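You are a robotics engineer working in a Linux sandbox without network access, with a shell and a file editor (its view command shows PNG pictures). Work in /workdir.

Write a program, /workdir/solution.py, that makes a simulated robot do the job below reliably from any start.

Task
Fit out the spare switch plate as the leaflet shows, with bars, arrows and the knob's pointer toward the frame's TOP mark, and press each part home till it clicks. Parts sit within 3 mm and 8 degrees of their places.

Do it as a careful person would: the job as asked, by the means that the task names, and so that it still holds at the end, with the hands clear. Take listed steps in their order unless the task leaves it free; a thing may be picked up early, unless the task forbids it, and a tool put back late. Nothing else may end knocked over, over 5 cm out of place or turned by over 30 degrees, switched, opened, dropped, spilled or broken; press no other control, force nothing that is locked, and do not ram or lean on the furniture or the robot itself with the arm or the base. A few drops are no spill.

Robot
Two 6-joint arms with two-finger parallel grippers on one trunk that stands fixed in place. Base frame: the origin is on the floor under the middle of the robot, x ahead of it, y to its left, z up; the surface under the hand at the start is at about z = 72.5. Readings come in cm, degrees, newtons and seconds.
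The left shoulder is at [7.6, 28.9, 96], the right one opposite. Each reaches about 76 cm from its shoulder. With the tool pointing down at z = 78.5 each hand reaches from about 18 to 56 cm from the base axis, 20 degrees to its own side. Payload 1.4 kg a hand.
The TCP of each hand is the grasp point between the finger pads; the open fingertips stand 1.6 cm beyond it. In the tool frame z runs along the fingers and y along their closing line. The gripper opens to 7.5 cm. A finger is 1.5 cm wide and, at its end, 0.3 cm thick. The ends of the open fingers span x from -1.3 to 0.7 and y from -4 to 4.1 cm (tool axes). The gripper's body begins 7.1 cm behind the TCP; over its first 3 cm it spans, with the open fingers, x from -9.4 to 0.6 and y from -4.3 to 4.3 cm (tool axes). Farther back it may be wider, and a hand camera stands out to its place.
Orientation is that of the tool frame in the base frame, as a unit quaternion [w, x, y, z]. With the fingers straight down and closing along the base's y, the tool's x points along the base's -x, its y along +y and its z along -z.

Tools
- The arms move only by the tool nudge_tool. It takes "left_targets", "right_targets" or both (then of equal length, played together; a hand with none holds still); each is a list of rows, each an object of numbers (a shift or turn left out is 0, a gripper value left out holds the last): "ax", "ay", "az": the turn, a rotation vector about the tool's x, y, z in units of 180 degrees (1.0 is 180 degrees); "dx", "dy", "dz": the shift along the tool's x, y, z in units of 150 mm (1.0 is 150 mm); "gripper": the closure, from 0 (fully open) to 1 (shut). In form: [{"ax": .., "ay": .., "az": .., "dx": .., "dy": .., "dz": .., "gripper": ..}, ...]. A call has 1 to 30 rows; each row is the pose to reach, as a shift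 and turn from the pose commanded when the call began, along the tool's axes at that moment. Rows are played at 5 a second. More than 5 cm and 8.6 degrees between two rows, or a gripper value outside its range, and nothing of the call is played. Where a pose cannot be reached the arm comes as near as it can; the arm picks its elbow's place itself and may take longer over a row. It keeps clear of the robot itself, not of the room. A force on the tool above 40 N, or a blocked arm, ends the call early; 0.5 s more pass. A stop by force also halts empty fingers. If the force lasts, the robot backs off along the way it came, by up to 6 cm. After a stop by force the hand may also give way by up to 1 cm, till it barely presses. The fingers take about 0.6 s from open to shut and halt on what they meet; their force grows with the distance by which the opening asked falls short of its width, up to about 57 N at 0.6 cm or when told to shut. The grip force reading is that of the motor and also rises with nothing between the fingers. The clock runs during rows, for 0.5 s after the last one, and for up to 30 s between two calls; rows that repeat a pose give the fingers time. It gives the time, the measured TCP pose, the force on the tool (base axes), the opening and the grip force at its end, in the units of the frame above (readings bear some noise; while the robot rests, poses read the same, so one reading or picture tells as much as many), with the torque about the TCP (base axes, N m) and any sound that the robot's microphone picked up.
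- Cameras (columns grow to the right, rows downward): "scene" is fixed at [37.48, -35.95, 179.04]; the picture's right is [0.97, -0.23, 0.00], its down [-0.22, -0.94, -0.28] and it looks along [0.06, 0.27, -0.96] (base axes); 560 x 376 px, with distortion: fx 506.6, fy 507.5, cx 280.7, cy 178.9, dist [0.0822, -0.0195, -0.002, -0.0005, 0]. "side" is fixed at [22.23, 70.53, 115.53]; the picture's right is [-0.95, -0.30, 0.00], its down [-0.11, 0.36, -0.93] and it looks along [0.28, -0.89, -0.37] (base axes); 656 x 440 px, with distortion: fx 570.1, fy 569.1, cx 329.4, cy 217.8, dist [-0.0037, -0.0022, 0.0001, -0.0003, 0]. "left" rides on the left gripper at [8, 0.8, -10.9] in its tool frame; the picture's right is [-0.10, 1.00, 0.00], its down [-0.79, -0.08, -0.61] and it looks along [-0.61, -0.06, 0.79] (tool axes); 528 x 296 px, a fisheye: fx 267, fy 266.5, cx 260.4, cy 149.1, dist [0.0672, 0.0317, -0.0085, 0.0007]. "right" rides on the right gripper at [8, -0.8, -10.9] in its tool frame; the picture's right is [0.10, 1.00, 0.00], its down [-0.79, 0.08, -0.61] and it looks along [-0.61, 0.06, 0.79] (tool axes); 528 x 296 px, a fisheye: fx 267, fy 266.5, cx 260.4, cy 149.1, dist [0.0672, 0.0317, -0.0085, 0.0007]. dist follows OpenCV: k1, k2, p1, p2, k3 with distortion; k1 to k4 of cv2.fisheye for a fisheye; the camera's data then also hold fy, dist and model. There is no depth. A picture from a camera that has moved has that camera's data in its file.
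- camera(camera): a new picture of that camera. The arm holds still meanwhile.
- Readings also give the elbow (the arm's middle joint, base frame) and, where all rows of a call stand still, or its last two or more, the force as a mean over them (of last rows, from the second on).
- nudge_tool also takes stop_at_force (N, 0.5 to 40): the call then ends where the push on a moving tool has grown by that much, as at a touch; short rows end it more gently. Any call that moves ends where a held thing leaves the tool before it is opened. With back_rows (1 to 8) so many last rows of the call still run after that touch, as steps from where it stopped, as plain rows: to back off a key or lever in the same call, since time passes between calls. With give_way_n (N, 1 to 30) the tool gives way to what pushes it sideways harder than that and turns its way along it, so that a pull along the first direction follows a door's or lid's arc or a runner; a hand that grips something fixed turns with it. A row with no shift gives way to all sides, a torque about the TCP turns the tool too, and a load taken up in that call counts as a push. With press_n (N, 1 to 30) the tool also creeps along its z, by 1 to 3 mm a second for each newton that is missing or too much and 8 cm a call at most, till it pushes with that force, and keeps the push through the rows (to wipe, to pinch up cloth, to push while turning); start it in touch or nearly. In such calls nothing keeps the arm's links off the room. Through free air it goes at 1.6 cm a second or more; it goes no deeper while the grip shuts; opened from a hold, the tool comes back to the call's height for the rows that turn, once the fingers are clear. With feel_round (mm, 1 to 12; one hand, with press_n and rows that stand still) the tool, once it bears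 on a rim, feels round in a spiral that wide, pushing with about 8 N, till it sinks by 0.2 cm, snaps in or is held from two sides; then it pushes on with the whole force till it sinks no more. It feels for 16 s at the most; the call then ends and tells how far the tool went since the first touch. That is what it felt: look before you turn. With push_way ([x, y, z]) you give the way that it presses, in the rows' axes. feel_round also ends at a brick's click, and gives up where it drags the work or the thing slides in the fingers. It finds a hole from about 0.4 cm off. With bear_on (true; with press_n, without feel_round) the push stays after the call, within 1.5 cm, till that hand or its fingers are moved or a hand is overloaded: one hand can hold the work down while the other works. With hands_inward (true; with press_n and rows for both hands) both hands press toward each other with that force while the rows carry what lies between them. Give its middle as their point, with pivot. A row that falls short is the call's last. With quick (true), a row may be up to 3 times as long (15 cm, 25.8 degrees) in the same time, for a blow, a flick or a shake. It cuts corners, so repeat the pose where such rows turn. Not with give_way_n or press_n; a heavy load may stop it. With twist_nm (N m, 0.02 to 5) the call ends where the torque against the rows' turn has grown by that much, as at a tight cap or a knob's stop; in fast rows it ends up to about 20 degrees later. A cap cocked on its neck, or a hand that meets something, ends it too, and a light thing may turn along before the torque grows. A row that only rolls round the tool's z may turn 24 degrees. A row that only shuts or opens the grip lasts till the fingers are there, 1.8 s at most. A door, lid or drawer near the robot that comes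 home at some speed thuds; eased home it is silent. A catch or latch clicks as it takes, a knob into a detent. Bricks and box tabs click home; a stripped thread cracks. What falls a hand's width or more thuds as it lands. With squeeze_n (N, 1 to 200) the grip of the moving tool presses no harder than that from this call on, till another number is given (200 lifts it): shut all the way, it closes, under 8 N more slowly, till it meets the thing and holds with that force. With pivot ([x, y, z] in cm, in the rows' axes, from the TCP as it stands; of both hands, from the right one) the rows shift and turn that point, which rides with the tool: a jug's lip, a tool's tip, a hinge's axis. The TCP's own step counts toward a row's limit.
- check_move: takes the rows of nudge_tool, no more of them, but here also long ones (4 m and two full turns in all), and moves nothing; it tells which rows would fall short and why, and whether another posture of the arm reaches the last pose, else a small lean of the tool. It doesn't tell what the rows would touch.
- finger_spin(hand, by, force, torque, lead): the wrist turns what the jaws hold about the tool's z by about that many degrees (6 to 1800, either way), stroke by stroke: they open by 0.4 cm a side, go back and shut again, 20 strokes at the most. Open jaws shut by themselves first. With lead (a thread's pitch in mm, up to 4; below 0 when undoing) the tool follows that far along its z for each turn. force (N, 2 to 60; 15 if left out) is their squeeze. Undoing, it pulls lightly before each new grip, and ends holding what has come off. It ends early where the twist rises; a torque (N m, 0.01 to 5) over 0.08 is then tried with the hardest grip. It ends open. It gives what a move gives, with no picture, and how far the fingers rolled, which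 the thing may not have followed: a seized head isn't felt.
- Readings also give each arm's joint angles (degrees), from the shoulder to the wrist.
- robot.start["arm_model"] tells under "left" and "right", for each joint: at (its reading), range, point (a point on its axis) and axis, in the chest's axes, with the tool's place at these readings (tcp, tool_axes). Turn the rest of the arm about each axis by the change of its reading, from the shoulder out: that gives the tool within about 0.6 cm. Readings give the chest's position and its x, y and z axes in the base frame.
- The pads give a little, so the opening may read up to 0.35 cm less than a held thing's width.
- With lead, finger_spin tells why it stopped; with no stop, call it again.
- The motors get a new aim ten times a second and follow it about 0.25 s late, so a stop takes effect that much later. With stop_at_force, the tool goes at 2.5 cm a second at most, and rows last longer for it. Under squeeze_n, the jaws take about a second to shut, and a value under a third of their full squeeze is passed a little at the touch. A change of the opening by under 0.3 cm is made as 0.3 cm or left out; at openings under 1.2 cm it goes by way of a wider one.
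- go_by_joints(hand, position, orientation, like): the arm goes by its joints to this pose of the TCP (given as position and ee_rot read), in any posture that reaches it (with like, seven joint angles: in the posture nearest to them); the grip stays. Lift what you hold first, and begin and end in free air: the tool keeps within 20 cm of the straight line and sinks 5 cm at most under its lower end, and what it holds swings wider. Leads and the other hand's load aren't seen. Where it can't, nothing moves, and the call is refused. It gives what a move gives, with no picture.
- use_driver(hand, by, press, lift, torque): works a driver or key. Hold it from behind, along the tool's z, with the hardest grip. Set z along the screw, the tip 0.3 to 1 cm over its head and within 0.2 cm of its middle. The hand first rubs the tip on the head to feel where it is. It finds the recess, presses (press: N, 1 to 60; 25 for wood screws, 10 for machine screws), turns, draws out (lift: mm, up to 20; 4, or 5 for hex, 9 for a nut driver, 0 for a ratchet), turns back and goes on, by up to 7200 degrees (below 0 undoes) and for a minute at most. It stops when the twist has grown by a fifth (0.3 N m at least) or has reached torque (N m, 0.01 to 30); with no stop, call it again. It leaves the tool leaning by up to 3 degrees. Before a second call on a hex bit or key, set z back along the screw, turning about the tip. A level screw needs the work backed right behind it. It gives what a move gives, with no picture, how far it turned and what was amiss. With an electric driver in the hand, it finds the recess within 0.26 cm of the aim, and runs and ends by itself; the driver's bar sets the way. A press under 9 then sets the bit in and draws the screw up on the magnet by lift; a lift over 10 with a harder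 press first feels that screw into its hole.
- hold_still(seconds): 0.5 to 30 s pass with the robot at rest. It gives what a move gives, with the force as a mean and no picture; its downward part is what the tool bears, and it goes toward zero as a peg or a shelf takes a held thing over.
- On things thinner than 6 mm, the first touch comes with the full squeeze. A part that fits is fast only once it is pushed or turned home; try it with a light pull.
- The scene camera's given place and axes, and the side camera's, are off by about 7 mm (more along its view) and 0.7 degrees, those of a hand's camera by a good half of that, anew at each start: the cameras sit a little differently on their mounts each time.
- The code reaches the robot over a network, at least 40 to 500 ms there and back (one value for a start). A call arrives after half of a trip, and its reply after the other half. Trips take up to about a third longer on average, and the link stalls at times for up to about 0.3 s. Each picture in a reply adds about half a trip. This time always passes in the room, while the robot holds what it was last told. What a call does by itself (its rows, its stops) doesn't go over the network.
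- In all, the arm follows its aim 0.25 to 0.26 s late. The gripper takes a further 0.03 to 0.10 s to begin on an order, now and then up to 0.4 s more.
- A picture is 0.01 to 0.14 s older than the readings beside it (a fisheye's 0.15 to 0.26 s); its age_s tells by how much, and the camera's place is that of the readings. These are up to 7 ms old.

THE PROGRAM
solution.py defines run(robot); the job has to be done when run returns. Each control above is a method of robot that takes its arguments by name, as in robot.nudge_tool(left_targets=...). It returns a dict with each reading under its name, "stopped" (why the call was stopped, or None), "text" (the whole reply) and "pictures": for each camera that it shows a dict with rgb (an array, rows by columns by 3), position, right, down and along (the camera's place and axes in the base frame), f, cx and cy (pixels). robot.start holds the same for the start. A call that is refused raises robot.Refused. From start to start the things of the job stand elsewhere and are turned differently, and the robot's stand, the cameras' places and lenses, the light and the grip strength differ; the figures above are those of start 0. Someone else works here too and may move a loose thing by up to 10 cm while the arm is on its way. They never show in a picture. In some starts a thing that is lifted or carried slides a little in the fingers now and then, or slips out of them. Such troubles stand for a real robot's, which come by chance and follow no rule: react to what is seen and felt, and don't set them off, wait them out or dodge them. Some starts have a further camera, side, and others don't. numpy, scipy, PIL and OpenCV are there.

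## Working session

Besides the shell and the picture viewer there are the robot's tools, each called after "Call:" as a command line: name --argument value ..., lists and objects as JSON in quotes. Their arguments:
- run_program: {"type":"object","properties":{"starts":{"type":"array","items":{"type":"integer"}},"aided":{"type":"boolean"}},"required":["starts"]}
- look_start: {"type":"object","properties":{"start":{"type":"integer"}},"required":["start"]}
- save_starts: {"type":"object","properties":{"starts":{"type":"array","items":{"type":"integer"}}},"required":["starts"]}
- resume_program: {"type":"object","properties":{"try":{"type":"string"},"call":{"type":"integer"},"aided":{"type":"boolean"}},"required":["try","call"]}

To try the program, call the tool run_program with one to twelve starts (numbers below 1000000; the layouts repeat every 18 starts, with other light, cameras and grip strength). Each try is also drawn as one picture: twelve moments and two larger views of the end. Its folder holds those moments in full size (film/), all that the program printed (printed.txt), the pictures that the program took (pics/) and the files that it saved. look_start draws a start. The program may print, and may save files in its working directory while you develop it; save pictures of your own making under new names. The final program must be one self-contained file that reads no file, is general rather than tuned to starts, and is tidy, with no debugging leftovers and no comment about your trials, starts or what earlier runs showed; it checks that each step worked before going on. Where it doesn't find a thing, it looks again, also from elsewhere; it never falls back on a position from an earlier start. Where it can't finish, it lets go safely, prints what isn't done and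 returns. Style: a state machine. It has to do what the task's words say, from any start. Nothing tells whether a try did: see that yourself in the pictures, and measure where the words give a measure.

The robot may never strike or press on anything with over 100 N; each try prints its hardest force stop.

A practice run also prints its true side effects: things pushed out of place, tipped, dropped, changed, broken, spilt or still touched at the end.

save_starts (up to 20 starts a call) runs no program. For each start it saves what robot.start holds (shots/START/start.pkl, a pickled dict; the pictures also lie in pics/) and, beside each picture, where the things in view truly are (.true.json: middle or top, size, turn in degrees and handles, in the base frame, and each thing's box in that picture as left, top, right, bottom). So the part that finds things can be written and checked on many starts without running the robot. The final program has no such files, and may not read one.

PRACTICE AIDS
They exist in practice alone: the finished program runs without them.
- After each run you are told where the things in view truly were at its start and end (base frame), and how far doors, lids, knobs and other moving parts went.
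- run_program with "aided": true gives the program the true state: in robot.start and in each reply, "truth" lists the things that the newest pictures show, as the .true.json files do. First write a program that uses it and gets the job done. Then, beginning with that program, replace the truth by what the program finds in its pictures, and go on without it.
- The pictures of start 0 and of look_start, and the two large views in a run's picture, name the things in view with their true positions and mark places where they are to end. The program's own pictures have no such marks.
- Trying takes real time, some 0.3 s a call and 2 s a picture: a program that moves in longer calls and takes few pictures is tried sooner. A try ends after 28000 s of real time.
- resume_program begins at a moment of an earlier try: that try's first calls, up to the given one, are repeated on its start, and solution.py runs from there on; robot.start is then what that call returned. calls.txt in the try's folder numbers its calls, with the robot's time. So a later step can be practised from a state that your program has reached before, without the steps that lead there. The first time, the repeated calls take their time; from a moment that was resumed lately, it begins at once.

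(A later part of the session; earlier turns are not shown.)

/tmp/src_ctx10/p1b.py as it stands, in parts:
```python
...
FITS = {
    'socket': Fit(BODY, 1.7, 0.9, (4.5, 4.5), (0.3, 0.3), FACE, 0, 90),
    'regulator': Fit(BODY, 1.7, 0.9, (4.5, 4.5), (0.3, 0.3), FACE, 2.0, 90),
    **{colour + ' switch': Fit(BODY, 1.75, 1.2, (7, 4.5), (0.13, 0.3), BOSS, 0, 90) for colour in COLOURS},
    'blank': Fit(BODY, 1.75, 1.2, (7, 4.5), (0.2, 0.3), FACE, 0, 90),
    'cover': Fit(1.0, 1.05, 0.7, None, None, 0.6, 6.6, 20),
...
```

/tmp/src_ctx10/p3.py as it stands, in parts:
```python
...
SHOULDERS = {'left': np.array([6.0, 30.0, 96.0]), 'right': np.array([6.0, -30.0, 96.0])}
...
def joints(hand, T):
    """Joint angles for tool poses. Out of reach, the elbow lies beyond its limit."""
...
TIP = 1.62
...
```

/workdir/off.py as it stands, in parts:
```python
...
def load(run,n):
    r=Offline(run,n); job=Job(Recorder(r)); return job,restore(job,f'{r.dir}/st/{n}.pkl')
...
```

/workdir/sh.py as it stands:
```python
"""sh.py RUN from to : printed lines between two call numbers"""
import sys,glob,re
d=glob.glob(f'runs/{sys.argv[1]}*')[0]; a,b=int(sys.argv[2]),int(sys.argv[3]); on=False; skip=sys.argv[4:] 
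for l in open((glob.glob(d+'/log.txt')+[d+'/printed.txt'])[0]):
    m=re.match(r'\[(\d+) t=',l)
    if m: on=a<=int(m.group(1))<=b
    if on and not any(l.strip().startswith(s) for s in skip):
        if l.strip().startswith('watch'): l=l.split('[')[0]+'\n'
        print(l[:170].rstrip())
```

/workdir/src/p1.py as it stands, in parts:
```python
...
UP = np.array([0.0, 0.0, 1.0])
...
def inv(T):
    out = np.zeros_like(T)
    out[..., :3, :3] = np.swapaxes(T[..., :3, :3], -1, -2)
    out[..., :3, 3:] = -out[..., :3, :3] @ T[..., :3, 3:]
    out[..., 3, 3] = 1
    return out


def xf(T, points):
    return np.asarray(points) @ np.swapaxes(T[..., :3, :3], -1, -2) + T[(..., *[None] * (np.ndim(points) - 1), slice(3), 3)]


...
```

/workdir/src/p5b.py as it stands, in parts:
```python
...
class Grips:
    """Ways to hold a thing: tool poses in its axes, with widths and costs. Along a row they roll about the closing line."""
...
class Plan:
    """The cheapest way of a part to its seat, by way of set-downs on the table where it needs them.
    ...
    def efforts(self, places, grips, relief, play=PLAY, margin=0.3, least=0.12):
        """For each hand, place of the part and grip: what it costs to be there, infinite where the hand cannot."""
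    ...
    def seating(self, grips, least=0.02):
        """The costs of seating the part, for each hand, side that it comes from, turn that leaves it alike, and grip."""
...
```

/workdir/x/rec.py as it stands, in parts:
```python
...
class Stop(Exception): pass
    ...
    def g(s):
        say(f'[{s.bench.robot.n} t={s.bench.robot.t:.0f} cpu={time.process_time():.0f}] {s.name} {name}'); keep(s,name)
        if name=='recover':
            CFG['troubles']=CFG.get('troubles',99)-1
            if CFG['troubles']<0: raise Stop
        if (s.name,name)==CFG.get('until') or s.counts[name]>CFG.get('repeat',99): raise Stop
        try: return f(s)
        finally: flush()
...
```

```bash
cd /workdir && python3 sh.py 038_start51 462 640; echo; echo =========; python3 sh.py 038_start73 517 625;  python3 sh.py 038_start73 781 820
```

```text
[462 t=794 cpu=63] blank choose
[462 t=794 cpu=63] cover survey
    recheck blue rocker:0.42/0.16 knob:0.91/0.0
[465 t=797 cpu=63] cover look
    observe cover [('cover', 0.88, 0.98), ('cover', 0.87, 0.97)]
    around [('rest', 0.78, 231), ('frame', 0.46, 223)]
    camera [-0.06 -0.03 -0.03 -0.1   0.23 -0.04]
[470 t=811 cpu=63] cover grasp
    pick right 2.2032572088794358 [ 28.97  71.43  41.49  45.65   8.97 -63.8 ] [-0.16 -3.28 -0.09] [-0.26  0.27 -0.93]
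    settle [-0.14 -0.21 -0.22]
    observe cover [('cover', 0.79, 0.86)]
    around [('rest', 0.81, 85), ('frame', 0.37, 467)]
    camera [ 0.03  0.   -0.01 -0.06 -0.15  0.03]
    settle [0.42 0.21 0.65]
    settle [-0.15  0.03 -0.03]
    settle [-0.15  0.05 -0.27]
    settle [ 0.02 -0.01  0.06]
    gripped [-0.   -0.04 -0.06] 2.06
[491 t=860 cpu=65] cover carry
    held [0.86, 0.86] [ 0.06 -0.03 -0.17 -1.15  0.8   0.7 ] 2.06
    held [0.66, 0.66] [ 0.1  -0.01 -0.07 -0.25  0.02  0.07] 2.06
[496 t=865 cpu=65] cover insert
    bearing [0.73, 0.84] 417
    watch True 0.84 218
    settle [0.26 0.08 0.15]
    settle [ 0.04 -0.12 -0.05]
    bearing [0.68, 0.75, 0.75, 0.75] 360
    watch True 0.87 218
    hover [-0.2  -0.12  0.09  0.1   0.08  0.11]
    on [ 0.12  0.8   1.23 -8.69  2.54  0.07] [-3.1, -2.5, 2.8]
    bearing [0.62, 0.64, 0.64, 0.66] 371
    watch False 0.27 211
    seen [-1.33  0.15  0.93 -6.54  3.    0.31] [0.9, -0.2, 2.7]
[510 t=891 cpu=68] cover carry
    held [0.76, 0.74] [-0.02  0.01 -0.03  2.01  4.51 -0.75] 2.07
    held [0.72, 0.7] [-0.01 -0.   -0.    0.03  0.07  0.01] 2.08
[516 t=896 cpu=69] cover insert
    bearing [0.81] 435
    watch True 0.88 264
    settle [0.07 0.24 0.18]
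    settle [-0.07 -0.04  0.02]
    bearing [0.72, 0.72, 0.72, 0.72] 351
    watch True 0.9 262
    hover [ 0.06  0.1  -0.04  0.21 -0.14 -0.07]
    on [ 0.07  0.9   1.3  -8.55  2.11  0.08] [1.4, 0.2, 2.3]
    bearing [0.75, 0.73, 0.78] 323
    watch True 0.49 233
    seen [-1.18 -0.02  0.71 -6.8   1.34 -0.75] [3.0, 1.2, 3.3]
[531 t=921 cpu=71] cover carry
    held [0.7, 0.71] [-0.23  0.05  0.12  2.79  3.22 -2.13] 2.07
    held [0.74, 0.73] [-0.17  0.03  0.16  0.57  0.01 -0.25] 2.07
[539 t=930 cpu=72] cover set_down
[544 t=937 cpu=72] cover look
    observe cover [('cover', 0.89, 0.97), ('cover', 0.89, 0.97)]
    around [('rest', 0.8, 223), ('frame', 0.6, 140)]
    camera [-0.   -0.01 -0.05 -0.01  0.   -0.02]
[548 t=951 cpu=73] cover grasp
    pick right 2.2032572088794358 [ 20.23  67.57  54.55  37.82  12.13 107.55] [-0.06 -3.27 -0.12] [-0.26  0.27 -0.93]
    settle [-0.25 -0.22 -0.32]
    observe cover [('cover', 0.82, 0.9)]
    around [('rest', 0.6, 92), ('frame', 0.43, 411)]
    camera [-0.01 -0.01 -0.09 -0.07  0.04  0.  ]
    settle [-0.02 -0.02 -0.17]
    gripped [ 0.02 -0.14  0.13] 2.1
[563 t=985 cpu=74] cover carry
    held [0.95, 0.95] [ 0.03 -0.05 -0.11 -0.04  0.19 -0.12] 2.1
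    held [0.92, 0.92] [ 0.01 -0.   -0.03  0.13 -0.07  0.1 ] 2.09
[568 t=989 cpu=74] cover set_down
[573 t=996 cpu=74] cover look
    observe cover [('cover', 0.87, 0.96), ('cover', 0.87, 0.96)]
    around [('rest', 0.78, 225), ('frame', 0.53, 158)]
    camera [ 0.   -0.01  0.01 -0.01 -0.01 -0.01]
[577 t=1009 cpu=75] cover grasp
    pick right 2.2032572088794358 [ 28.91  71.92  40.58  46.14   9.23 -64.35] [-0.16 -3.28 -0.09] [-0.26  0.27 -0.93]
    settle [-0.04 -0.02 -0.12]
    observe cover [('cover', 0.8, 0.87)]
    around [('rest', 0.82, 88), ('frame', 0.33, 457)]
    camera [ 0.01  0.01 -0.05  0.02 -0.03  0.02]
    settle [-0.08 -0.12 -0.07]
    settle [0.06 0.09 0.13]
    gripped [-0.1  -0.11 -0.08] 2.08
[596 t=1050 cpu=76] cover carry
    held [0.88, 0.88] [ 0.04 -0.04 -0.23 -0.97  0.72  0.63] 2.08
    held [0.76, 0.78] [ 0.07 -0.02 -0.1  -0.52  0.15  0.2 ] 2.08
[602 t=1055 cpu=77] cover set_down
[607 t=1062 cpu=77] cover look
    observe cover [('cover', 0.88, 0.97), ('cover', 0.88, 0.97)]
    around [('rest', 0.82, 217), ('frame', 0.53, 148)]
    camera [-0.02  0.01 -0.03  0.04  0.07 -0.01]
[611 t=1076 cpu=77] cover grasp
    pick right 2.2032572088794358 [ 29.    72.07  40.24  46.5    9.17 -64.37] [ 0.16  3.28 -0.09] [ 0.26 -0.27 -0.93]
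    settle [0.11 0.08 0.14]
    observe cover [('cover', 0.8, 0.88)]
    around [('rest', 0.82, 87), ('frame', 0.28, 458)]
    camera [ 0.   -0.01 -0.03 -0.1  -0.04  0.01]
    settle [0.16 0.03 0.17]
    settle [-0.35 -0.18 -0.65]
    settle [0.09 0.09 0.38]
    settle [-0.12  0.08 -0.24]
    settle [ 0.03 -0.04 -0.03]
    gripped [ 0.05 -0.02  0.02] 2.06
[635 t=1130 cpu=78] cover carry
    held [0.87, 0.86] [ 0.05 -0.04 -0.18 -1.43  0.75  0.54] 2.06
    held [0.75, 0.75] [ 0.08 -0.02 -0.12 -0.6   0.18  0.31] 2.06
[640 t=1134 cpu=79] cover set_down

=========
[517 t=834 cpu=74] blank choose
[517 t=834 cpu=74] cover survey
    recheck red rocker:0.86/0.01 blue rocker:0.86/0.01 yellow rocker:0.87/0.02 cover:0.94/0.14
[519 t=837 cpu=74] cover look
    observe cover [('cover', 0.69, 0.81), ('cover', 0.69, 0.81)]
    around [('rest', 0.84, 129), ('frame', 0.45, 214)]
    camera [-0.02 -0.01 -0.17  0.14  0.37  0.09]
[522 t=840 cpu=75] cover grasp
    pick right 2.2032572088794358 [ 18.41  71.82  45.31  39.32  10.17 108.97] [-3.44  3.27 -0.12] [ 0.26 -0.27 -0.93]
    settle [ 0.07 -0.03 -0.02]
    observe cover [('cover', 0.67, 0.78)]
    around [('rest', 0.8, 66), ('frame', 0.42, 295)]
    camera [-0.04  0.   -0.02 -0.01  0.2   0.02]
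    settle [-0.18 -0.03 -0.3 ]
    settle [0.19 0.06 0.28]
    settle [-0.16 -0.03 -0.21]
    settle [-0.02 -0.06 -0.08]
    gripped [-0.08 -0.04  0.05] 2.09
[542 t=882 cpu=76] cover carry
    held [0.9, 0.9] [-0.02  0.    0.12 -0.42 -0.61  0.29] 2.09
    held [0.8, 0.8] [ 0.    0.    0.01 -0.03 -0.17  0.05] 2.09
[547 t=886 cpu=76] cover set_down
[552 t=892 cpu=76] cover look
    observe cover [('cover', 0.78, 0.93), ('cover', 0.78, 0.93)]
    around [('rest', 0.73, 78), ('frame', 0.52, 128)]
    camera [ 0.01  0.02  0.13  0.21  0.34 -0.05]
[557 t=898 cpu=77] cover grasp
    pick right 2.2032572088794358 [ 18.17  72.59  44.1   39.93  10.39 108.51] [-3.44  3.27 -0.12] [ 0.26 -0.27 -0.93]
    settle [-0.13 -0.04 -0.27]
    observe cover [('cover', 0.74, 0.87)]
    around [('rest', 0.66, 62), ('frame', 0.49, 300)]
    camera [ 0.   -0.01 -0.05 -0.16 -0.04 -0.01]
    settle [0.13 0.05 0.26]
    settle [0.22 0.12 0.39]
    settle [-0.15 -0.15 -0.51]
    settle [0.06 0.11 0.31]
    settle [ 0.11 -0.    0.23]
    gripped [ 0.05  0.17 -0.18] 2.11
[580 t=941 cpu=78] cover carry
    held [0.86, 0.86] [-0.01  0.03  0.01 -0.64  0.25 -0.21] 2.11
    held [0.87, 0.87] [-0.    0.    0.02 -0.05  0.06 -0.08] 2.11
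[586 t=946 cpu=79] cover set_down
[591 t=953 cpu=79] cover look
    observe cover [('cover', 0.81, 0.93), ('cover', 0.81, 0.93)]
    around [('rest', 0.75, 87), ('frame', 0.55, 128)]
    camera [-0.01  0.01  0.08  0.16  0.34 -0.03]
[594 t=957 cpu=79] cover grasp
    pick right 2.2032572088794358 [ 18.2   73.73  41.73  41.    10.11 109.36] [-3.44  3.27 -0.12] [ 0.26 -0.27 -0.93]
    settle [-0.09  0.04  0.  ]
    observe cover [('cover', 0.73, 0.85)]
    around [('rest', 0.72, 71), ('frame', 0.47, 295)]
    camera [ 0.   -0.02 -0.08 -0.09  0.06 -0.03]
    settle [-0.05 -0.09 -0.45]
    settle [-0.09 -0.09  0.03]
    gripped [-0.13 -0.12 -0.05] 2.11
[610 t=985 cpu=80] cover carry
    held [0.88, 0.88] [ 0.01  0.03 -0.07 -0.57  0.34 -0.44] 2.11
    held [0.85, 0.86] [ 0.   -0.   -0.01 -0.01 -0.06  0.04] 2.11
[616 t=990 cpu=81] cover set_down
[621 t=996 cpu=81] cover look
    observe cover [('cover', 0.88, 0.97), ('cover', 0.87, 0.96)]
    around [('rest', 0.87, 175), ('frame', 0.53, 178)]
    camera [-0.01  0.01  0.04  0.1   0.23 -0.05]
[624 t=1000 cpu=82] cover grasp
    pick right 2.2032572088794358 [ 18.14  72.98  43.22  40.27  10.16 109.41] [-3.44  3.27 -0.12] [ 0.26 -0.27 -0.93]
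    settle [0.18 0.2  0.39]
    observe cover [('cover', 0.6, 0.73)]
    around [('rest', 0.78, 72), ('frame', 0.44, 280)]
    camera [-0.02 -0.01 -0.07 -0.03  0.17 -0.02]
    settle [-0.14 -0.05 -0.26]
    settle [-0.1  -0.06 -0.1 ]
    gripped [-0.08 -0.12  0.05] 2.11
[781 t=1231 cpu=93] cover grasp
    pick right 2.2032572088794358 [ 16.08  71.57  49.44  33.12  17.69 108.54] [ 3.38 -3.27 -0.1 ] [-0.38  0.25 -0.89]
    settle [0.18 0.07 0.05]
    observe cover [('cover', 0.68, 0.82)]
    around [('rest', 0.9, 67), ('frame', 0.54, 272)]
    camera [ 0.   -0.01 -0.05  0.01  0.07 -0.03]
    settle [-0.18 -0.07 -0.  ]
    gripped [-0.04 -0.18 -0.02] 2.11
[794 t=1254 cpu=104] cover carry
    held [0.9, 0.89] [-0.02  0.03  0.04 -0.07  0.45 -0.2 ] 2.11
    held [0.76, 0.76] [-0.03 -0.    0.08 -0.39 -0.04 -0.09] 2.11
[800 t=1262 cpu=104] cover insert
    bearing [0.85] 178
    watch True 0.92 166
    settle [0.23 0.26 0.32]
    settle [0.14 0.04 0.21]
    bearing [0.7, 0.7, 0.71, 0.71] 145
    watch True 0.85 184
    hover [-0.04 -0.21 -0.27 -0.44  0.    0.27]
    on [-0.07  0.51  0.99 -9.16  2.46  0.66] [6.6, 1.8, -1.6]
    bearing [0.49, 0.83] 156
    watch True 0.83 207
    seen [-0.16  0.86  1.06 -6.08  2.23 -2.13] [2.6, -1.8, 2.3]
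[815 t=1291 cpu=107] cover carry
STOPPED
```

```bash
cd /workdir && cat > t42.py <<'E'
exec(open('off.py').read())
def look(run,ng,nc):
    job,state=load(run,ng); b=job.bench
    p=Plan(b.rig,'cover',b.things,job.shunned); T=b.things['cover']
    print(run,ng,'shunned',len(job.shunned),'stops',len(p.stops),'to_go',np.sort(p.to_go)[:4],'rest',p.to_go[-2:])
    e=p.efforts(T[None],p.grips,p.everything)[:,0]; seat=p.seating(p.grips).min((1,2))
    tot=e+p.grips.costs+p.onward
    for idx in np.argsort(tot.ravel())[:6]:
        h,m,a=np.unravel_index(idx,tot.shape); g=p.grips.poses[m,a]
        print('  ',h,'pick',e[h,m,a].round(1),'grip',p.grips.costs[m,a].round(1),'onward',p.onward[h,m,a].round(1),'seat',(3+seat[h,m,a]).round(1),xf(g,TIP*UP),g[:3,2],b.rig.joints(list(SHOULDERS)[h],T@g))
    tot=e+p.grips.costs+3+seat
    print('  direct:')
    for idx in np.argsort(tot.ravel())[:4]:
        h,m,a=np.unravel_index(idx,tot.shape); g=p.grips.poses[m,a]
        print('  ',h,'pick',e[h,m,a].round(1),'grip',p.grips.costs[m,a].round(1),'onward',p.onward[h,m,a].round(1),'seat',(3+seat[h,m,a]).round(1),xf(g,TIP*UP),g[:3,2],b.rig.joints(list(SHOULDERS)[h],T@g))
    job,state=load(run,nc); b=job.bench; arm,_,H,w=b.held; h=list(SHOULDERS).index(arm.hand)
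    fit_=FITS['cover']; print('  measured seating',p.seating(Grips([[inv(H)]],w,0),fit_.low-fit_.caught)[h,:,:,0,0].ravel(),xf(inv(H),TIP*UP),inv(H)[:3,2])
look('038_start73',522,547); look('038_start73',557,586); look('038_start51',470,496); look('038_start51',548,568); look('038_start51',577,602); look('038_start39',418 if 0 else sorted(int(os.path.basename(f)[:-4]) for f in glob.glob('/workdir/runs/038_start39/st/*.pkl') if pickle.load(open(f,'rb'))['name']=='cover' and pickle.load(open(f,'rb'))['state']=='grasp')[1],488)
E
python3 t42.py; python3 sh.py 038_start39 412 540
```

```text
038_start73 522 shunned 0 stops 26 to_go [7.15 7.15  inf  inf] rest [7.15 7.15]
   1 pick 0.8 grip 0.9 onward 11.0 seat inf [-3.44  3.27 -0.12] [ 0.26 -0.27 -0.93] [ 18.41  71.82  45.31  39.32  10.17 108.97]
   1 pick 0.8 grip 0.9 onward 11.0 seat inf [-3.38  3.27 -0.1 ] [ 0.38 -0.25 -0.89] [ 16.27  71.02  50.14  33.13  18.01 107.47]
   1 pick 1.1 grip 0.4 onward 11.3 seat inf [-1.08  3.27 -0.1 ] [ 0.38 -0.25 -0.89] [ 18.55  73.7   44.73  35.27  17.13 109.66]
   1 pick 1.0 grip 0.9 onward 11.2 seat inf [-3.33  3.28 -0.09] [ 0.5  -0.24 -0.83] [ 14.26  71.67  52.64  28.13  25.92 106.38]
   1 pick 1.4 grip 0.2 onward 11.5 seat inf [ 0.12  3.27 -0.1 ] [ 0.38 -0.25 -0.89] [ 19.72  75.46  41.17  36.78  16.67 110.77]
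   1 pick 1.5 grip 0.4 onward 11.5 seat inf [-1.14  3.27 -0.12] [ 0.26 -0.27 -0.93] [ 20.65  75.55  37.77  42.84   9.39 111.09]
  direct:
   0 pick inf grip 1.0 onward inf seat inf [-3.45  3.39  0.25] [-0.  0. -1.] [ -26.87   84.55   15.75   83.89    0.18 -109.78]
   0 pick inf grip 1.0 onward inf seat inf [-3.5   3.39  0.25] [-0.13  0.   -0.99] [ -25.03   85.12   15.75   80.49   -6.77 -108.11]
   0 pick inf grip 1.0 onward inf seat inf [-3.54  3.39  0.25] [-0.26  0.   -0.97] [ -23.24   86.02   15.75   77.13  -13.87 -106.81]
   0 pick inf grip 1.0 onward inf seat inf [-3.59  3.39  0.26] [-0.38  0.   -0.92] [ -21.54   87.22   15.75   73.73  -21.1  -105.86]
  measured seating [ inf 4.96  inf  inf] [-3.37  3.34  0.08] [ 0.27 -0.26 -0.93]
038_start73 557 shunned 0 stops 26 to_go [7.58 7.58  inf  inf] rest [7.58 7.58]
   1 pick 0.7 grip 0.9 onward 11.4 seat inf [-3.44  3.27 -0.12] [ 0.26 -0.27 -0.93] [ 18.17  72.59  44.1   39.93  10.39 108.51]
   1 pick 0.8 grip 0.9 onward 11.4 seat inf [-3.38  3.27 -0.1 ] [ 0.38 -0.25 -0.89] [ 16.03  71.76  48.97  33.77  18.23 107.01]
   1 pick 1.1 grip 0.4 onward 11.7 seat inf [-1.08  3.27 -0.1 ] [ 0.38 -0.25 -0.89] [ 18.31  74.49  43.46  35.95  17.36 109.2 ]
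   1 pick 1.3 grip 0.2 onward 12.0 seat inf [ 0.12  3.27 -0.1 ] [ 0.38 -0.25 -0.89] [ 19.48  76.29  39.81  37.51  16.9  110.32]
   1 pick 1.0 grip 0.9 onward 11.6 seat inf [-3.33  3.28 -0.09] [ 0.5  -0.24 -0.83] [ 14.03  72.41  51.45  28.83  26.15 105.92]
   1 pick 1.7 grip 0.4 onward 11.9 seat inf [-1.03  3.28 -0.09] [ 0.5  -0.24 -0.83] [ 16.35  74.53  47.19  30.04  25.19 108.22]
  direct:
   0 pick inf grip 1.0 onward inf seat inf [-3.45  3.39  0.25] [-0.  0. -1.] [ -26.91   84.57   15.74   83.87    0.18 -109.92]
   0 pick inf grip 1.0 onward inf seat inf [-3.5   3.39  0.25] [-0.13  0.   -0.99] [ -25.08   85.14   15.74   80.46   -6.76 -108.26]
   0 pick inf grip 1.0 onward inf seat inf [-3.54  3.39  0.25] [-0.26  0.   -0.97] [ -23.3    86.03   15.74   77.08  -13.86 -106.97]
   0 pick inf grip 1.0 onward inf seat inf [-3.59  3.39  0.26] [-0.38  0.   -0.92] [ -21.6    87.23   15.74   73.66  -21.07 -106.04]
  measured seating [inf inf inf inf] [-3.44  3.27 -0.29] [ 0.25 -0.25 -0.93]
038_start51 470 shunned 0 stops 16 to_go [5.33 5.33 5.54 5.54] rest [5.33 5.33]
   1 pick 0.5 grip 0.2 onward 5.2 seat 5.2 [-0.16 -3.28 -0.09] [-0.26  0.27 -0.93] [ 28.97  71.43  41.49  45.65   8.97 -63.8 ]
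   1 pick 0.5 grip 0.4 onward 5.2 seat 5.2 [ 1.04 -3.28 -0.09] [-0.26  0.27 -0.93] [ 27.81  69.49  45.37  43.86   9.38 -64.9 ]
   1 pick 1.1 grip 0.4 onward 5.2 seat 5.2 [-1.36 -3.28 -0.09] [-0.26  0.27 -0.93] [ 30.11  73.78  36.78  47.89   8.57 -62.73]
   1 pick 4.5 grip 0.4 onward 4.5 seat 4.5 [ 1.09 -3.27 -0.11] [-0.13  0.27 -0.95] [ 30.09  76.13  31.98  53.46   1.75 -62.93]
   1 pick 0.2 grip 0.8 onward 8.6 seat inf [ 3.45 -3.36  0.06] [-0.26  0.13 -0.96] [ 15.78  73.28  40.56  54.56  14.92 104.01]
   1 pick 0.6 grip 0.1 onward 8.9 seat inf [-0.1  -3.36  0.07] [-0.38  0.13 -0.91] [ 17.28  75.6   38.98  51.71  21.94 106.03]
  direct:
   1 pick 0.5 grip 0.2 onward 5.2 seat 5.2 [-0.16 -3.28 -0.09] [-0.26  0.27 -0.93] [ 28.97  71.43  41.49  45.65   8.97 -63.8 ]
   1 pick 0.5 grip 0.4 onward 5.2 seat 5.2 [ 1.04 -3.28 -0.09] [-0.26  0.27 -0.93] [ 27.81  69.49  45.37  43.86   9.38 -64.9 ]
   1 pick 1.1 grip 0.4 onward 5.2 seat 5.2 [-1.36 -3.28 -0.09] [-0.26  0.27 -0.93] [ 30.11  73.78  36.78  47.89   8.57 -62.73]
   1 pick 4.5 grip 0.4 onward 4.5 seat 4.5 [ 1.09 -3.27 -0.11] [-0.13  0.27 -0.95] [ 30.09  76.13  31.98  53.46   1.75 -62.93]
  measured seating [2.99  inf  inf  inf] [-0.41 -3.21 -0.32] [-0.27  0.29 -0.92]
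038_start51 548 shunned 2 stops 16 to_go [6.52 6.52 9.66 9.66] rest [6.52 6.52]
   1 pick 0.6 grip 0.2 onward 10.1 seat inf [-0.06 -3.27 -0.12] [-0.26  0.27 -0.93] [ 20.23  67.57  54.55  37.82  12.13 107.55]
   1 pick 0.5 grip 0.4 onward 10.0 seat inf [ 1.14 -3.27 -0.12] [-0.26  0.27 -0.93] [ 18.96  66.73  56.23  37.21  12.54 106.33]
   1 pick 0.5 grip 0.4 onward 10.0 seat 13.2 [ 1.04 -3.28 -0.09] [-0.26  0.27 -0.93] [ 27.94  71.54  41.44  45.81   9.5  -65.11]
   1 pick 0.7 grip 0.2 onward 10.2 seat inf [-0.12 -3.27 -0.1 ] [-0.38  0.25 -0.89] [ 18.    68.14  56.57  33.88  20.16 105.85]
   1 pick 0.3 grip 0.9 onward 9.8 seat inf [ 3.49 -3.27 -0.12] [-0.13  0.27 -0.95] [ 18.9   65.34  56.48  40.14   5.27 106.05]
   1 pick 0.6 grip 0.4 onward 10.1 seat inf [ 1.19 -3.27 -0.12] [-0.13  0.27 -0.95] [ 21.33  67.14  52.86  41.82   4.55 108.38]
  direct:
   1 pick 0.5 grip 0.4 onward 10.0 seat 13.2 [ 1.04 -3.28 -0.09] [-0.26  0.27 -0.93] [ 27.94  71.54  41.44  45.81   9.5  -65.11]
   1 pick 1.0 grip 0.2 onward 10.0 seat 13.2 [-0.16 -3.28 -0.09] [-0.26  0.27 -0.93] [ 29.09  73.74  37.03  47.89   9.1  -64.02]
   1 pick 5.4 grip 0.4 onward 10.7 seat 13.2 [-1.36 -3.28 -0.09] [-0.26  0.27 -0.93] [ 30.22  76.56  31.34  50.62   8.7  -62.96]
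   1 pick inf grip inf onward inf seat inf [ 3.97 -3.11 -0.14] [ 0.87  0.26 -0.42] [ 38.65  93.81  12.36 104.7  -58.33 163.75]
  measured seating [inf inf inf inf] [-0.   -3.21 -0.13] [-0.26  0.27 -0.93]
038_start51 577 shunned 2 stops 16 to_go [6.52 6.52 9.54 9.54] rest [6.52 6.52]
   1 pick 0.5 grip 0.2 onward 10.0 seat 13.2 [-0.16 -3.28 -0.09] [-0.26  0.27 -0.93] [ 28.91  71.92  40.58  46.14   9.23 -64.35]
   1 pick 0.5 grip 0.3 onward 10.0 seat inf [ 1.1  -3.36  0.07] [-0.38  0.13 -0.91] [ 15.99  75.68  38.87  52.36  22.4  104.16]
   1 pick 0.6 grip 0.2 onward 10.1 seat inf [-0.06 -3.27 -0.12] [-0.26  0.27 -0.93] [ 19.97  66.55  56.5   36.91  12.28 107.15]
   1 pick 0.3 grip 0.8 onward 9.8 seat inf [ 3.45 -3.36  0.06] [-0.26  0.13 -0.96] [ 15.74  74.25  38.67  55.6   15.1  103.46]
   1 pick 0.4 grip 0.4 onward 10.0 seat inf [ 1.14 -3.27 -0.12] [-0.26  0.27 -0.93] [ 18.69  65.77  58.07  36.35  12.7  105.92]
   1 pick 0.3 grip 0.9 onward 9.8 seat inf [ 3.39 -3.27 -0.11] [-0.13  0.27 -0.95] [ 27.83  71.69  41.    48.91   2.66 -65.58]
  direct:
   1 pick 0.5 grip 0.2 onward 10.0 seat 13.2 [-0.16 -3.28 -0.09] [-0.26  0.27 -0.93] [ 28.91  71.92  40.58  46.14   9.23 -64.35]
   1 pick 0.5 grip 0.4 onward 10.0 seat 13.2 [ 1.04 -3.28 -0.09] [-0.26  0.27 -0.93] [ 27.74  69.97  44.48  44.34   9.64 -65.45]
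   1 pick 1.6 grip 0.4 onward 10.4 seat 13.2 [-1.36 -3.28 -0.09] [-0.26  0.27 -0.93] [ 30.05  74.29  35.82  48.4    8.83 -63.28]
   1 pick 5.7 grip 0.4 onward 10.3 seat 11.0 [ 1.09 -3.27 -0.11] [-0.13  0.27 -0.95] [ 30.03  76.7   30.9   53.98   1.99 -63.48]
  measured seating [11.43   inf   inf   inf] [-0.3  -3.18 -0.47] [-0.27  0.29 -0.92]
038_start39 470 shunned 1 stops 38 to_go [7.07 7.07  inf  inf] rest [7.07 7.07]
   0 pick 0.9 grip 0.8 onward 10.9 seat inf [-3.35 -3.36  0.09] [ 0.5   0.12 -0.86] [  -9.39   74.48   45.97   47.15  -25.26 -107.09]
   0 pick 0.9 grip 0.9 onward 11.0 seat inf [-3.29 -3.28 -0.07] [ 0.38  0.25 -0.89] [-20.54  69.64  46.79  43.24 -11.69  63.89]
   0 pick 1.4 grip 0.4 onward 11.0 seat inf [-0.99 -3.28 -0.07] [ 0.38  0.25 -0.89] [-22.65  74.52  37.02  47.71 -10.82  61.91]
   0 pick 1.1 grip 0.9 onward 11.0 seat inf [-3.33 -3.28 -0.09] [ 0.5   0.24 -0.83] [  -9.94   67.23   63.13   29.66  -23.01 -106.82]
   0 pick 1.9 grip 0.4 onward 10.8 seat 10.8 [-1.14 -3.27 -0.12] [ 0.26  0.27 -0.93] [ -16.52   68.97   52.44   42.08   -6.38 -111.76]
   0 pick 1.4 grip 0.2 onward 11.5 seat inf [ 0.26 -3.29 -0.04] [ 0.5   0.24 -0.83] [-21.54  71.12  45.47  39.24 -17.91  61.94]
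  direct:
   0 pick 1.9 grip 0.4 onward 10.8 seat 10.8 [-1.14 -3.27 -0.12] [ 0.26  0.27 -0.93] [ -16.52   68.97   52.44   42.08   -6.38 -111.76]
   0 pick 2.0 grip 0.4 onward 10.9 seat 10.9 [ 1.26 -3.27 -0.12] [ 0.26  0.27 -0.93] [ -18.85   72.53   45.25   45.42   -5.56 -113.96]
   0 pick 1.8 grip 0.4 onward 11.0 seat 11.7 [-1.19 -3.27 -0.12] [ 0.13  0.27 -0.95] [ -18.76   71.57   44.6    50.11    1.26 -113.68]
   0 pick 2.2 grip 0.2 onward 11.5 seat 11.5 [ 0.06 -3.27 -0.12] [ 0.26  0.27 -0.93] [ -17.69   70.62   49.12   43.6    -5.96 -112.87]
  measured seating [inf inf inf inf] [-3.37 -3.26 -0.24] [ 0.49  0.16 -0.86]
[412 t=715 cpu=61] blank choose
[412 t=715 cpu=61] cover survey
    recheck knob:0.4/0.02 red rocker:0.8/0.32 red rocker:0.8/0.32 blue rocker:0.84/0.02
[417 t=726 cpu=62] cover look
    observe cover [('cover', 0.7, 0.76), ('cover', 0.7, 0.76)]
    around [('rest', 0.73, 107), ('frame', 0.88, 92), ('socket', 0.0, 0), ('regulator', 0.92, 25), ('blue switch', 0.0, 0)]
    camera [ 0.02 -0.02  0.09 -0.18 -0.18 -0.01]
[420 t=734 cpu=63] cover grasp
    pick left 2.2032572088794358 [ -16.04   69.53   51.56   42.97   -7.14 -109.12] [-1.14 -3.27 -0.12] [ 0.26  0.27 -0.93]
    settle [-0.08 -0.11 -0.01]
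    observe cover [('cover', 0.73, 0.83)]
    around [('rest', 0.67, 58), ('frame', 0.97, 105), ('socket', 0.81, 74), ('regulator', 0.84, 69), ('blue switch', 0.95, 74)]
    camera [-0.   -0.01 -0.11  0.44 -0.16 -0.01]
    settle [-0.06  0.03 -0.26]
    settle [-0.04  0.07  0.09]
    gripped [-0.05  0.   -0.11] 2.1
[436 t=769 cpu=64] cover carry
    held [0.74, 0.73] [ 0.03  0.02 -0.16 -0.88  0.64  0.31] 2.1
    held [0.52, 0.52] [ 0.04  0.02 -0.17 -0.63  0.03 -0.15] 2.1
[443 t=777 cpu=65] cover insert
    bearing [0.79] 180
    watch True 0.84 181
    settle [ 0.32 -0.24  0.21]
    settle [0.07 0.01 0.21]
    bearing [0.85] 198
    watch True 0.81 189
    hover [-0.   -0.07 -0.25 -0.43  0.48  0.29]
    on [ 0.59  0.51  1.13 -9.46  1.36 -0.08] [-1.4, -0.2, 2.9]
    bearing [0.77, 0.75, 0.75, 0.73] 190
    watch True 0.8 182
    seen [-0.22 -0.31  1.06 -6.97 -0.47 -0.57] [1.2, 0.2, 2.1]
[457 t=802 cpu=67] cover carry
    held [0.57, 0.58] [ 0.02  0.01 -0.06 -0.21 -0.46 -0.28] 2.09
    held [0.67, 0.75] [-0.01 -0.01  0.04  0.02  0.26  0.12] 2.09
[462 t=807 cpu=68] cover set_down
[467 t=814 cpu=68] cover look
    observe cover [('cover', 0.83, 0.93), ('cover', 0.83, 0.93)]
    around [('rest', 0.8, 105), ('frame', 0.44, 251), ('socket', 0.88, 66), ('regulator', 0.79, 111), ('blue switch', 0.89, 47)]
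    camera [ 0.01  0.   -0.06  0.08 -0.04  0.02]
[470 t=819 cpu=69] cover grasp
    pick left 2.1828721663081683 [  -9.39   74.48   45.97   47.15  -25.26 -107.09] [-3.35 -3.36  0.09] [ 0.5   0.12 -0.86]
    settle [-0.3   0.12 -0.52]
    observe cover [('cover', 0.69, 0.82)]
    around [('rest', 0.84, 62), ('frame', 0.97, 94), ('socket', 0.96, 112), ('regulator', 0.68, 102), ('blue switch', 0.59, 22)]
    camera [-0.01 -0.01 -0.03  0.03  0.02 -0.02]
    settle [-0.04 -0.01  0.01]
    gripped [ 0.02  0.08 -0.  ] 2.08
[483 t=845 cpu=70] cover carry
    held [0.84, 0.85] [ 0.05 -0.03 -0.13 -1.51  0.98 -0.19] 2.08
    held [0.76, 0.74] [ 0.08  0.01 -0.15 -0.64 -0.08 -0.4 ] 2.08
[488 t=849 cpu=71] cover set_down
[493 t=857 cpu=71] cover look
    observe cover [('cover', 0.86, 0.95), ('cover', 0.86, 0.95)]
    around [('rest', 0.81, 88), ('frame', 0.43, 262), ('socket', 0.78, 85), ('regulator', 0.7, 124), ('blue switch', 0.88, 56)]
    camera [ 0.03 -0.02 -0.08  0.   -0.1   0.05]
[496 t=862 cpu=72] cover grasp
    pick left 2.2032572088794358 [ -11.74   67.71   58.07   36.96  -16.24 -104.83] [-3.38 -3.27 -0.1 ] [ 0.38  0.25 -0.89]
    settle [-0.08  0.12 -0.2 ]
    observe cover [('cover', 0.7, 0.8)]
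    around [('rest', 0.79, 94), ('frame', 0.8, 98), ('socket', 0.96, 95), ('regulator', 0.95, 61), ('blue switch', 0.97, 68)]
    camera [-0.   -0.01 -0.05  0.1  -0.12 -0.04]
    settle [-0.15 -0.14 -0.02]
    settle [-0.17 -0.01 -0.12]
    settle [-0.12  0.08 -0.18]
    settle [-0.1   0.03 -0.16]
    gripped [-0.09  0.14  0.1 ] 2.1
[516 t=903 cpu=73] cover carry
    held [0.85, 0.84] [ 0.   -0.03 -0.05 -0.14  1.06  0.5 ] 2.1
    held [0.66, 0.68] [-0.02  0.02  0.07  0.42 -0.36  0.07] 2.1
[522 t=909 cpu=73] cover insert
    bearing [0.8] 194
    watch True 0.87 228
    settle [ 0.67 -0.13  0.59]
    settle [ 0.23 -0.18  0.38]
    settle [-0.08  0.06 -0.06]
    bearing [0.8] 167
    watch True 0.76 203
    hover [ 0.11 -0.03  0.19 -0.18 -0.49 -0.46]
    on [ 0.43  0.67  0.96 -9.33  1.53  0.02] [0.0, -0.1, 3.2]
    bearing [0.82] 149
    watch True 0.81 185
    seen [-0.07 -0.09  0.96 -6.7  -0.83 -0.77] [0.9, -1.4, 0.4]
[539 t=939 cpu=74] cover press
    tips left [-26.    60.04  60.87  39.1  -20.23  40.59]
    bearing [0.8] 383
    in line or loose [(0.91, 0.99), (0.9, 0.99)] [ 0.    0.    0.26 -0.54  0.83 -0.04] [ 0.17  0.04  0.18 -0.49  0.62 -0.03]
    inspect cover 0.91 0.93 165 [ 0.01  0.    0.19 -0.81  0.29 -0.21]
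    press 5 [54.12  4.04 77.3 ] [-4.1, 1.0, 3.2] 0
    press 11 [54.    4.07 77.14] [3.3, -1.2, 8.9] 0
    press 16 [53.94  4.17 77.05] [0.0, -1.2, 14.3] 0
    ODD 548 {'heard': 'snap'}
    press 20 [53.85  4.32 76.91] [0.8, -0.7, 18.4] 1
```

```bash
cd /workdir; grep -n "COVER_WAY =" -r /tmp/src_ctx*/p1b.py; ls x; for r in runs/03[1-58]_*/log.txt runs/029*/log.txt runs/028*/log.txt; do awk -v r=$r '/^\[.* cover insert/{f=1;next} /^\[/{f=0} f&&/^    (hover|on|seen) /{printf "%s", $0; if($1=="seen") printf "  %s\n", substr(r,6,11)}' $r; done | sed 's/  */ /g'
```

```text
/tmp/src_ctx10/p1b.py:74:COVER_WAY = [(0.35, 0.3, 2.6, 2, 10), (0.35, 0.3, 0.1, 2, 10), (-1.5, -2.0, 0.1, 4.2, 13), (-0.8, -1.3, -0.6, 1.5, 9)]
cfg.py
e1.py
e10.py
e11.py
e2.py
e3.py
e4.py
e5.py
e6.py
e7.py
e8.py
e9.py
rec.py
 hover [ 0.1 -0.16 -0.2 -0.49 -0.52 -0.46] on [ 0.29 0.5 1.1 -5.6 1.32 0.02] [-2.0, 0.3, 2.2] seen [-0.36 0.2 1.03 -4.38 0.87 -0.42] [-1.8, 0.5, 3.1] 031_start26
 hover [-0.04 0.24 -0.03 0.69 0.04 0.57] on [-0.2 -0.51 0.93 5.96 -1.53 0.08] [-4.1, 0.5, 3.6] seen [ 0.12 -0.23 0.67 4.73 -0.21 -0.23] [-2.1, -0.7, 1.4] 031_start26
 hover [ 0.06 -0.13 -0.25 -0.49 -0.04 0.5 ] on [ 0.31 0.35 1.17 -6.07 1.3 0.23] [-2.3, 0.8, 2.5] seen [ 0.14 0.41 0.99 -3.95 -0.36 -0.66] [-2.2, -0.7, 2.9] 031_start26
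 hover [-0. 0.04 0.24 0.12 -0.24 -0.35] on [ 0.29 0.3 0.9 -6.05 1.54 0.01] [0.4, 0.4, 1.5] seen [-0.02 0.12 0.92 -4.51 0.36 -0.71] [0.1, -1.1, 2.8] 031_start26
 hover [-0.02 -0. 0.04 -0.07 -0.21 0.07] on [-0.29 -0.42 1.27 5.77 -1.54 0.2 ] [-0.1, 0.7, 4.1] seen [-0.06 -0.31 1.07 4.39 -0.27 -0.68] [-3.2, 1.5, 4.5] 031_start26
 hover [-0.04 0.06 -0. 0.03 0.06 -0.14] on [ 0.28 0.47 0.97 -5.75 1.68 -0.23] [0.7, 1.7, 2.8] seen [-0.37 0.04 0.58 -5.25 -0.07 -0.1 ] [-2.1, -1.0, 1.6] 031_start55
 hover [ 0.09 0.01 0.19 -0.04 -0.63 -0.3 ] on [ 0.26 0.46 1.04 -5.63 1.55 0.12] [-1.2, -0.5, 6.0] seen [-0.29 0.27 1.02 -3.18 0.3 -0.75] [-3.0, -0.4, 6.1] 032_start26
 hover [ 0.13 -0.08 -0.2 -0.2 -0.79 -0.07] on [-0.35 -0.08 0.97 -7.17 -1.64 -0.13] [5.8, -1.4, 3.6] seen [ 0.13 -0.07 0.8 -3.75 0.93 -0.31] [1.2, -0.4, 5.0] 032_start26
 hover [ 0.02 0.02 0.11 0.11 0.16 -0.15] on [-0.47 -0.55 0.95 9.3 -1.84 -0.03] [3.6, -2.4, 1.9] seen [ 0.24 -0.02 0.47 2.7 -1.93 0.37] [2.5, -1.7, 0.6] 035_start27
 hover [-0.07 0.16 -0.3 0.3 0.13 -0.15] on [-0.47 -0.46 0.92 9.66 -1.66 0.18] [0.2, -0.7, 0.9] seen [ 0.11 0.09 0.45 7.19 0.14 -0.49] [1.6, -1.5, 2.2] 035_start28
 hover [-0.09 0.03 0.02 0.16 0.2 -0.4 ] on [-0.52 -0.57 1.1 9.44 -1.64 0.19] [-0.5, 1.5, 2.3] seen [ 0.19 0.08 0.38 7.77 -1.05 0.44] [1.7, -1.2, 1.6] 035_start29
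 hover [-0.07 -0.15 0.18 -0.35 0.23 -0.21] on [ 0.38 0.52 1.18 -9.55 1.82 0.24] [1.3, -1.6, 5.3] seen [-0.1 -0.08 0.42 -7.54 1.01 0.37] [1.3, -0.6, 2.2] 035_start30
 hover [ 0.01 -0.02 -0.03 -0.2 -0.01 -0.26] on [ 0.32 0.5 1.06 -9.63 1.86 0.32] [-3.4, 0.6, 3.9] seen [-0.21 -0.07 0.37 -8.25 0.46 -0.34] [1.0, -1.8, 5.7] 035_start31
 hover [ 0.04 -0.07 0.2 -0.19 0.18 0.09] on [-0.52 -0.51 0.81 9.32 -1.51 0.1 ] [-6.0, 4.3, 2.3] seen [ 0.04 0.15 0.23 6.35 0.15 -0.04] [2.9, -1.8, 1.5] 035_start32
 hover [-0.09 0.04 -0.32 -0.07 0.19 0.22] on [-0.08 -0.79 1.24 8.96 -2.15 0.31] [-2.4, -1.6, 3.1] seen [ 1.35 0.15 0.93 5.88 -2.01 0.34] [0.3, 0.0, 3.4] 035_start33
 hover [-0.04 -0.01 -0.02 -0.05 -0.24 0.16] on [-0.45 -0.57 0.91 9.21 -1.83 0.38] [-5.1, 3.9, 1.2] seen [ 0.13 0.25 0.43 7.4 -0.94 -0.49] [1.3, -0.9, 0.5] 035_start34
 hover [ 0.03 0.14 0.07 -0.21 0.15 0.2 ] on [ 0.42 0.45 0.95 -9.64 2.08 0.37] [1.7, -1.1, 3.1] seen [-0.07 -0.05 0.68 -5.78 0.11 -0.38] [0.1, -1.8, 2.5] 035_start35
 hover [ 0.05 -0.16 -0.17 -0.21 0.18 -0.09] on [ 0.34 0.6 0.87 -9.24 1.98 0.4 ] [-1.7, 0.6, 1.6] seen [ 0.03 -0.07 0.27 -7.21 0.26 -0.3 ] [-0.1, -0.5, 2.9] 035_start44
 hover [ 0.03 0.21 -0.12 0.43 0.05 -0.08] on [-0.47 -0.47 0.94 9.46 -1.78 0.1 ] [-1.4, 1.5, 1.9] seen [ 0.22 0.06 0.3 6.82 -0.5 0.03] [0.7, -1.2, 2.9] 035_start61
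 hover [-0.01 -0.15 -0.27 -0.26 0.11 -0.4 ] on [ 0.53 0.54 0.98 -9.48 1.72 -0.09] [-2.8, 2.4, 2.9] seen [-0.28 -0.13 0.48 -7.31 0.48 -0.16] [1.5, -1.1, 2.4] 038_start36
 hover [-0. -0.07 -0.25 -0.43 0.48 0.29] on [ 0.59 0.51 1.13 -9.46 1.36 -0.08] [-1.4, -0.2, 2.9] seen [-0.22 -0.31 1.06 -6.97 -0.47 -0.57] [1.2, 0.2, 2.1] 038_start39
 hover [ 0.11 -0.03 0.19 -0.18 -0.49 -0.46] on [ 0.43 0.67 0.96 -9.33 1.53 0.02] [0.0, -0.1, 3.2] seen [-0.07 -0.09 0.96 -6.7 -0.83 -0.77] [0.9, -1.4, 0.4] 038_start39
 hover [-0.1 0.16 -0.05 0.79 0.51 -0.34] on [-0.48 -0.65 1.05 9.33 -1.78 0.03] [-1.5, -0.1, 2.7] seen [ 0.11 0.07 0.77 4.75 0.06 -0.26] [0.9, -1.6, 1.8] 038_start40
 hover [ 0.1 -0.2 -0.2 -0.67 -0.2 -0.23] on [ 0.39 0.55 1.07 -9.05 1.91 0.11] [1.5, -1.1, 3.2] seen [-0.12 -0.05 0.35 -7.54 0.46 0.13] [1.6, -2.2, 2.0] 038_start41
 hover [-0.07 0.1 -0.24 0.28 0.24 -0.33] on [-0.52 -0.6 1.01 9.14 -1.86 0.21] [-0.5, 0.7, 2.0] seen [ 0.2 0.04 0.67 6.18 -0.09 0.01] [3.2, -1.5, 2.4] 038_start42
 hover [-0.2 -0.12 0.09 0.1 0.08 0.11] on [ 0.12 0.8 1.23 -8.69 2.54 0.07] [-3.1, -2.5, 2.8] seen [-1.33 0.15 0.93 -6.54 3. 0.31] [0.9, -0.2, 2.7] 038_start51
 hover [ 0.06 0.1 -0.04 0.21 -0.14 -0.07] on [ 0.07 0.9 1.3 -8.55 2.11 0.08] [1.4, 0.2, 2.3] seen [-1.18 -0.02 0.71 -6.8 1.34 -0.75] [3.0, 1.2, 3.3] 038_start51
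 hover [ 0.09 -0.05 -0.22 -0.17 -0.42 -0.29] on [ 0.44 0.55 0.94 -9.52 1.87 -0.04] [-0.6, 0.4, 2.1] seen [-0.17 -0.04 0.27 -7.29 0.58 -0.32] [1.4, -1.5, 2.7] 038_start62
 hover [ 0.1 -0.27 -0.11 -0.45 0.21 0.17] on [ 0.28 0.42 1.13 -9.79 2.06 0.3 ] [-2.7, -1.1, 4.0] seen [ 0.14 -0.12 0.44 -7.06 -0.52 -0.5 ] [0.4, -1.1, 2.2] 038_start69
 hover [-0.04 -0.21 -0.27 -0.44 0. 0.27] on [-0.07 0.51 0.99 -9.16 2.46 0.66] [6.6, 1.8, -1.6] seen [-0.16 0.86 1.06 -6.08 2.23 -2.13] [2.6, -1.8, 2.3] 038_start73
 hover [-0. -0.12 -0.21 -0.53 -0.47 -0.37] on [ 0.31 0.64 1.06 -9.4 1.95 0.23] [1.3, -1.1, 3.9] seen [-0.1 0.03 0.55 -6.13 0.4 0.07] [1.0, -0.8, 2.1] 038_start79
 hover [ 0.02 0.07 -0.14 0.43 -0.11 -0.2 ] on [-0.21 -0.45 1.05 5.87 -1.51 -0.13] [-2.4, 0.1, 0.6] seen [-0.07 0.03 0.7 4.11 1.34 -0.67] [1.0, -0.1, 0.4] 029_start20
 hover [-0.06 -0.06 -0.31 -0.15 0.37 -0.14] on [ 0.25 0.45 1.1 -5.91 1.61 -0.17] [-0.5, 0.1, 0.7] seen [-0.25 0.07 0.98 -4.78 0.92 -0.39] [-1.8, 1.3, 2.9] 029_start20
 hover [ 0.04 -0.03 -0.01 -0.15 0.28 -0.08] on [ 0.38 0.49 1.11 -5.5 1.13 -0.01] [-0.2, 0.7, 1.7] seen [ 0.03 -0.15 1.03 -5.45 -1.13 -0.62] [1.7, -0.4, 1.9] 029_start21
 hover [ 0. 0.26 -0.14 0.67 0.51 -0.73] on [-0.34 -0.55 0.98 5.22 -1.2 -0.22] [2.7, -2.0, 1.7] seen [ 0.19 -0.14 0.69 4.46 -0.46 -0.57] [0.3, -1.0, 2.5] 029_start23
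 hover [-0.06 0.06 0.03 0.27 0.36 -0.6 ] on [-0.3 -0.52 1.16 5.71 -1.13 -0. ] [-1.6, 1.7, 1.3] seen [ 0.11 -0.16 0.8 4.87 -0.26 -0.45] [-0.4, -0.9, 2.9] 029_start24
 hover [-0.04 -0.05 -0.04 -0.34 0.11 0.1 ] on [ 0.31 0.53 0.92 -5.94 1.35 0.32] [-1.3, 0.7, 1.3] seen [ 0.05 0.07 0.55 -3.9 -0.34 -0.39] [4.0, -2.8, -0.1] 029_start25awk: fatal: cannot open file `runs/028*/log.txt' for reading: No such file or directory
```

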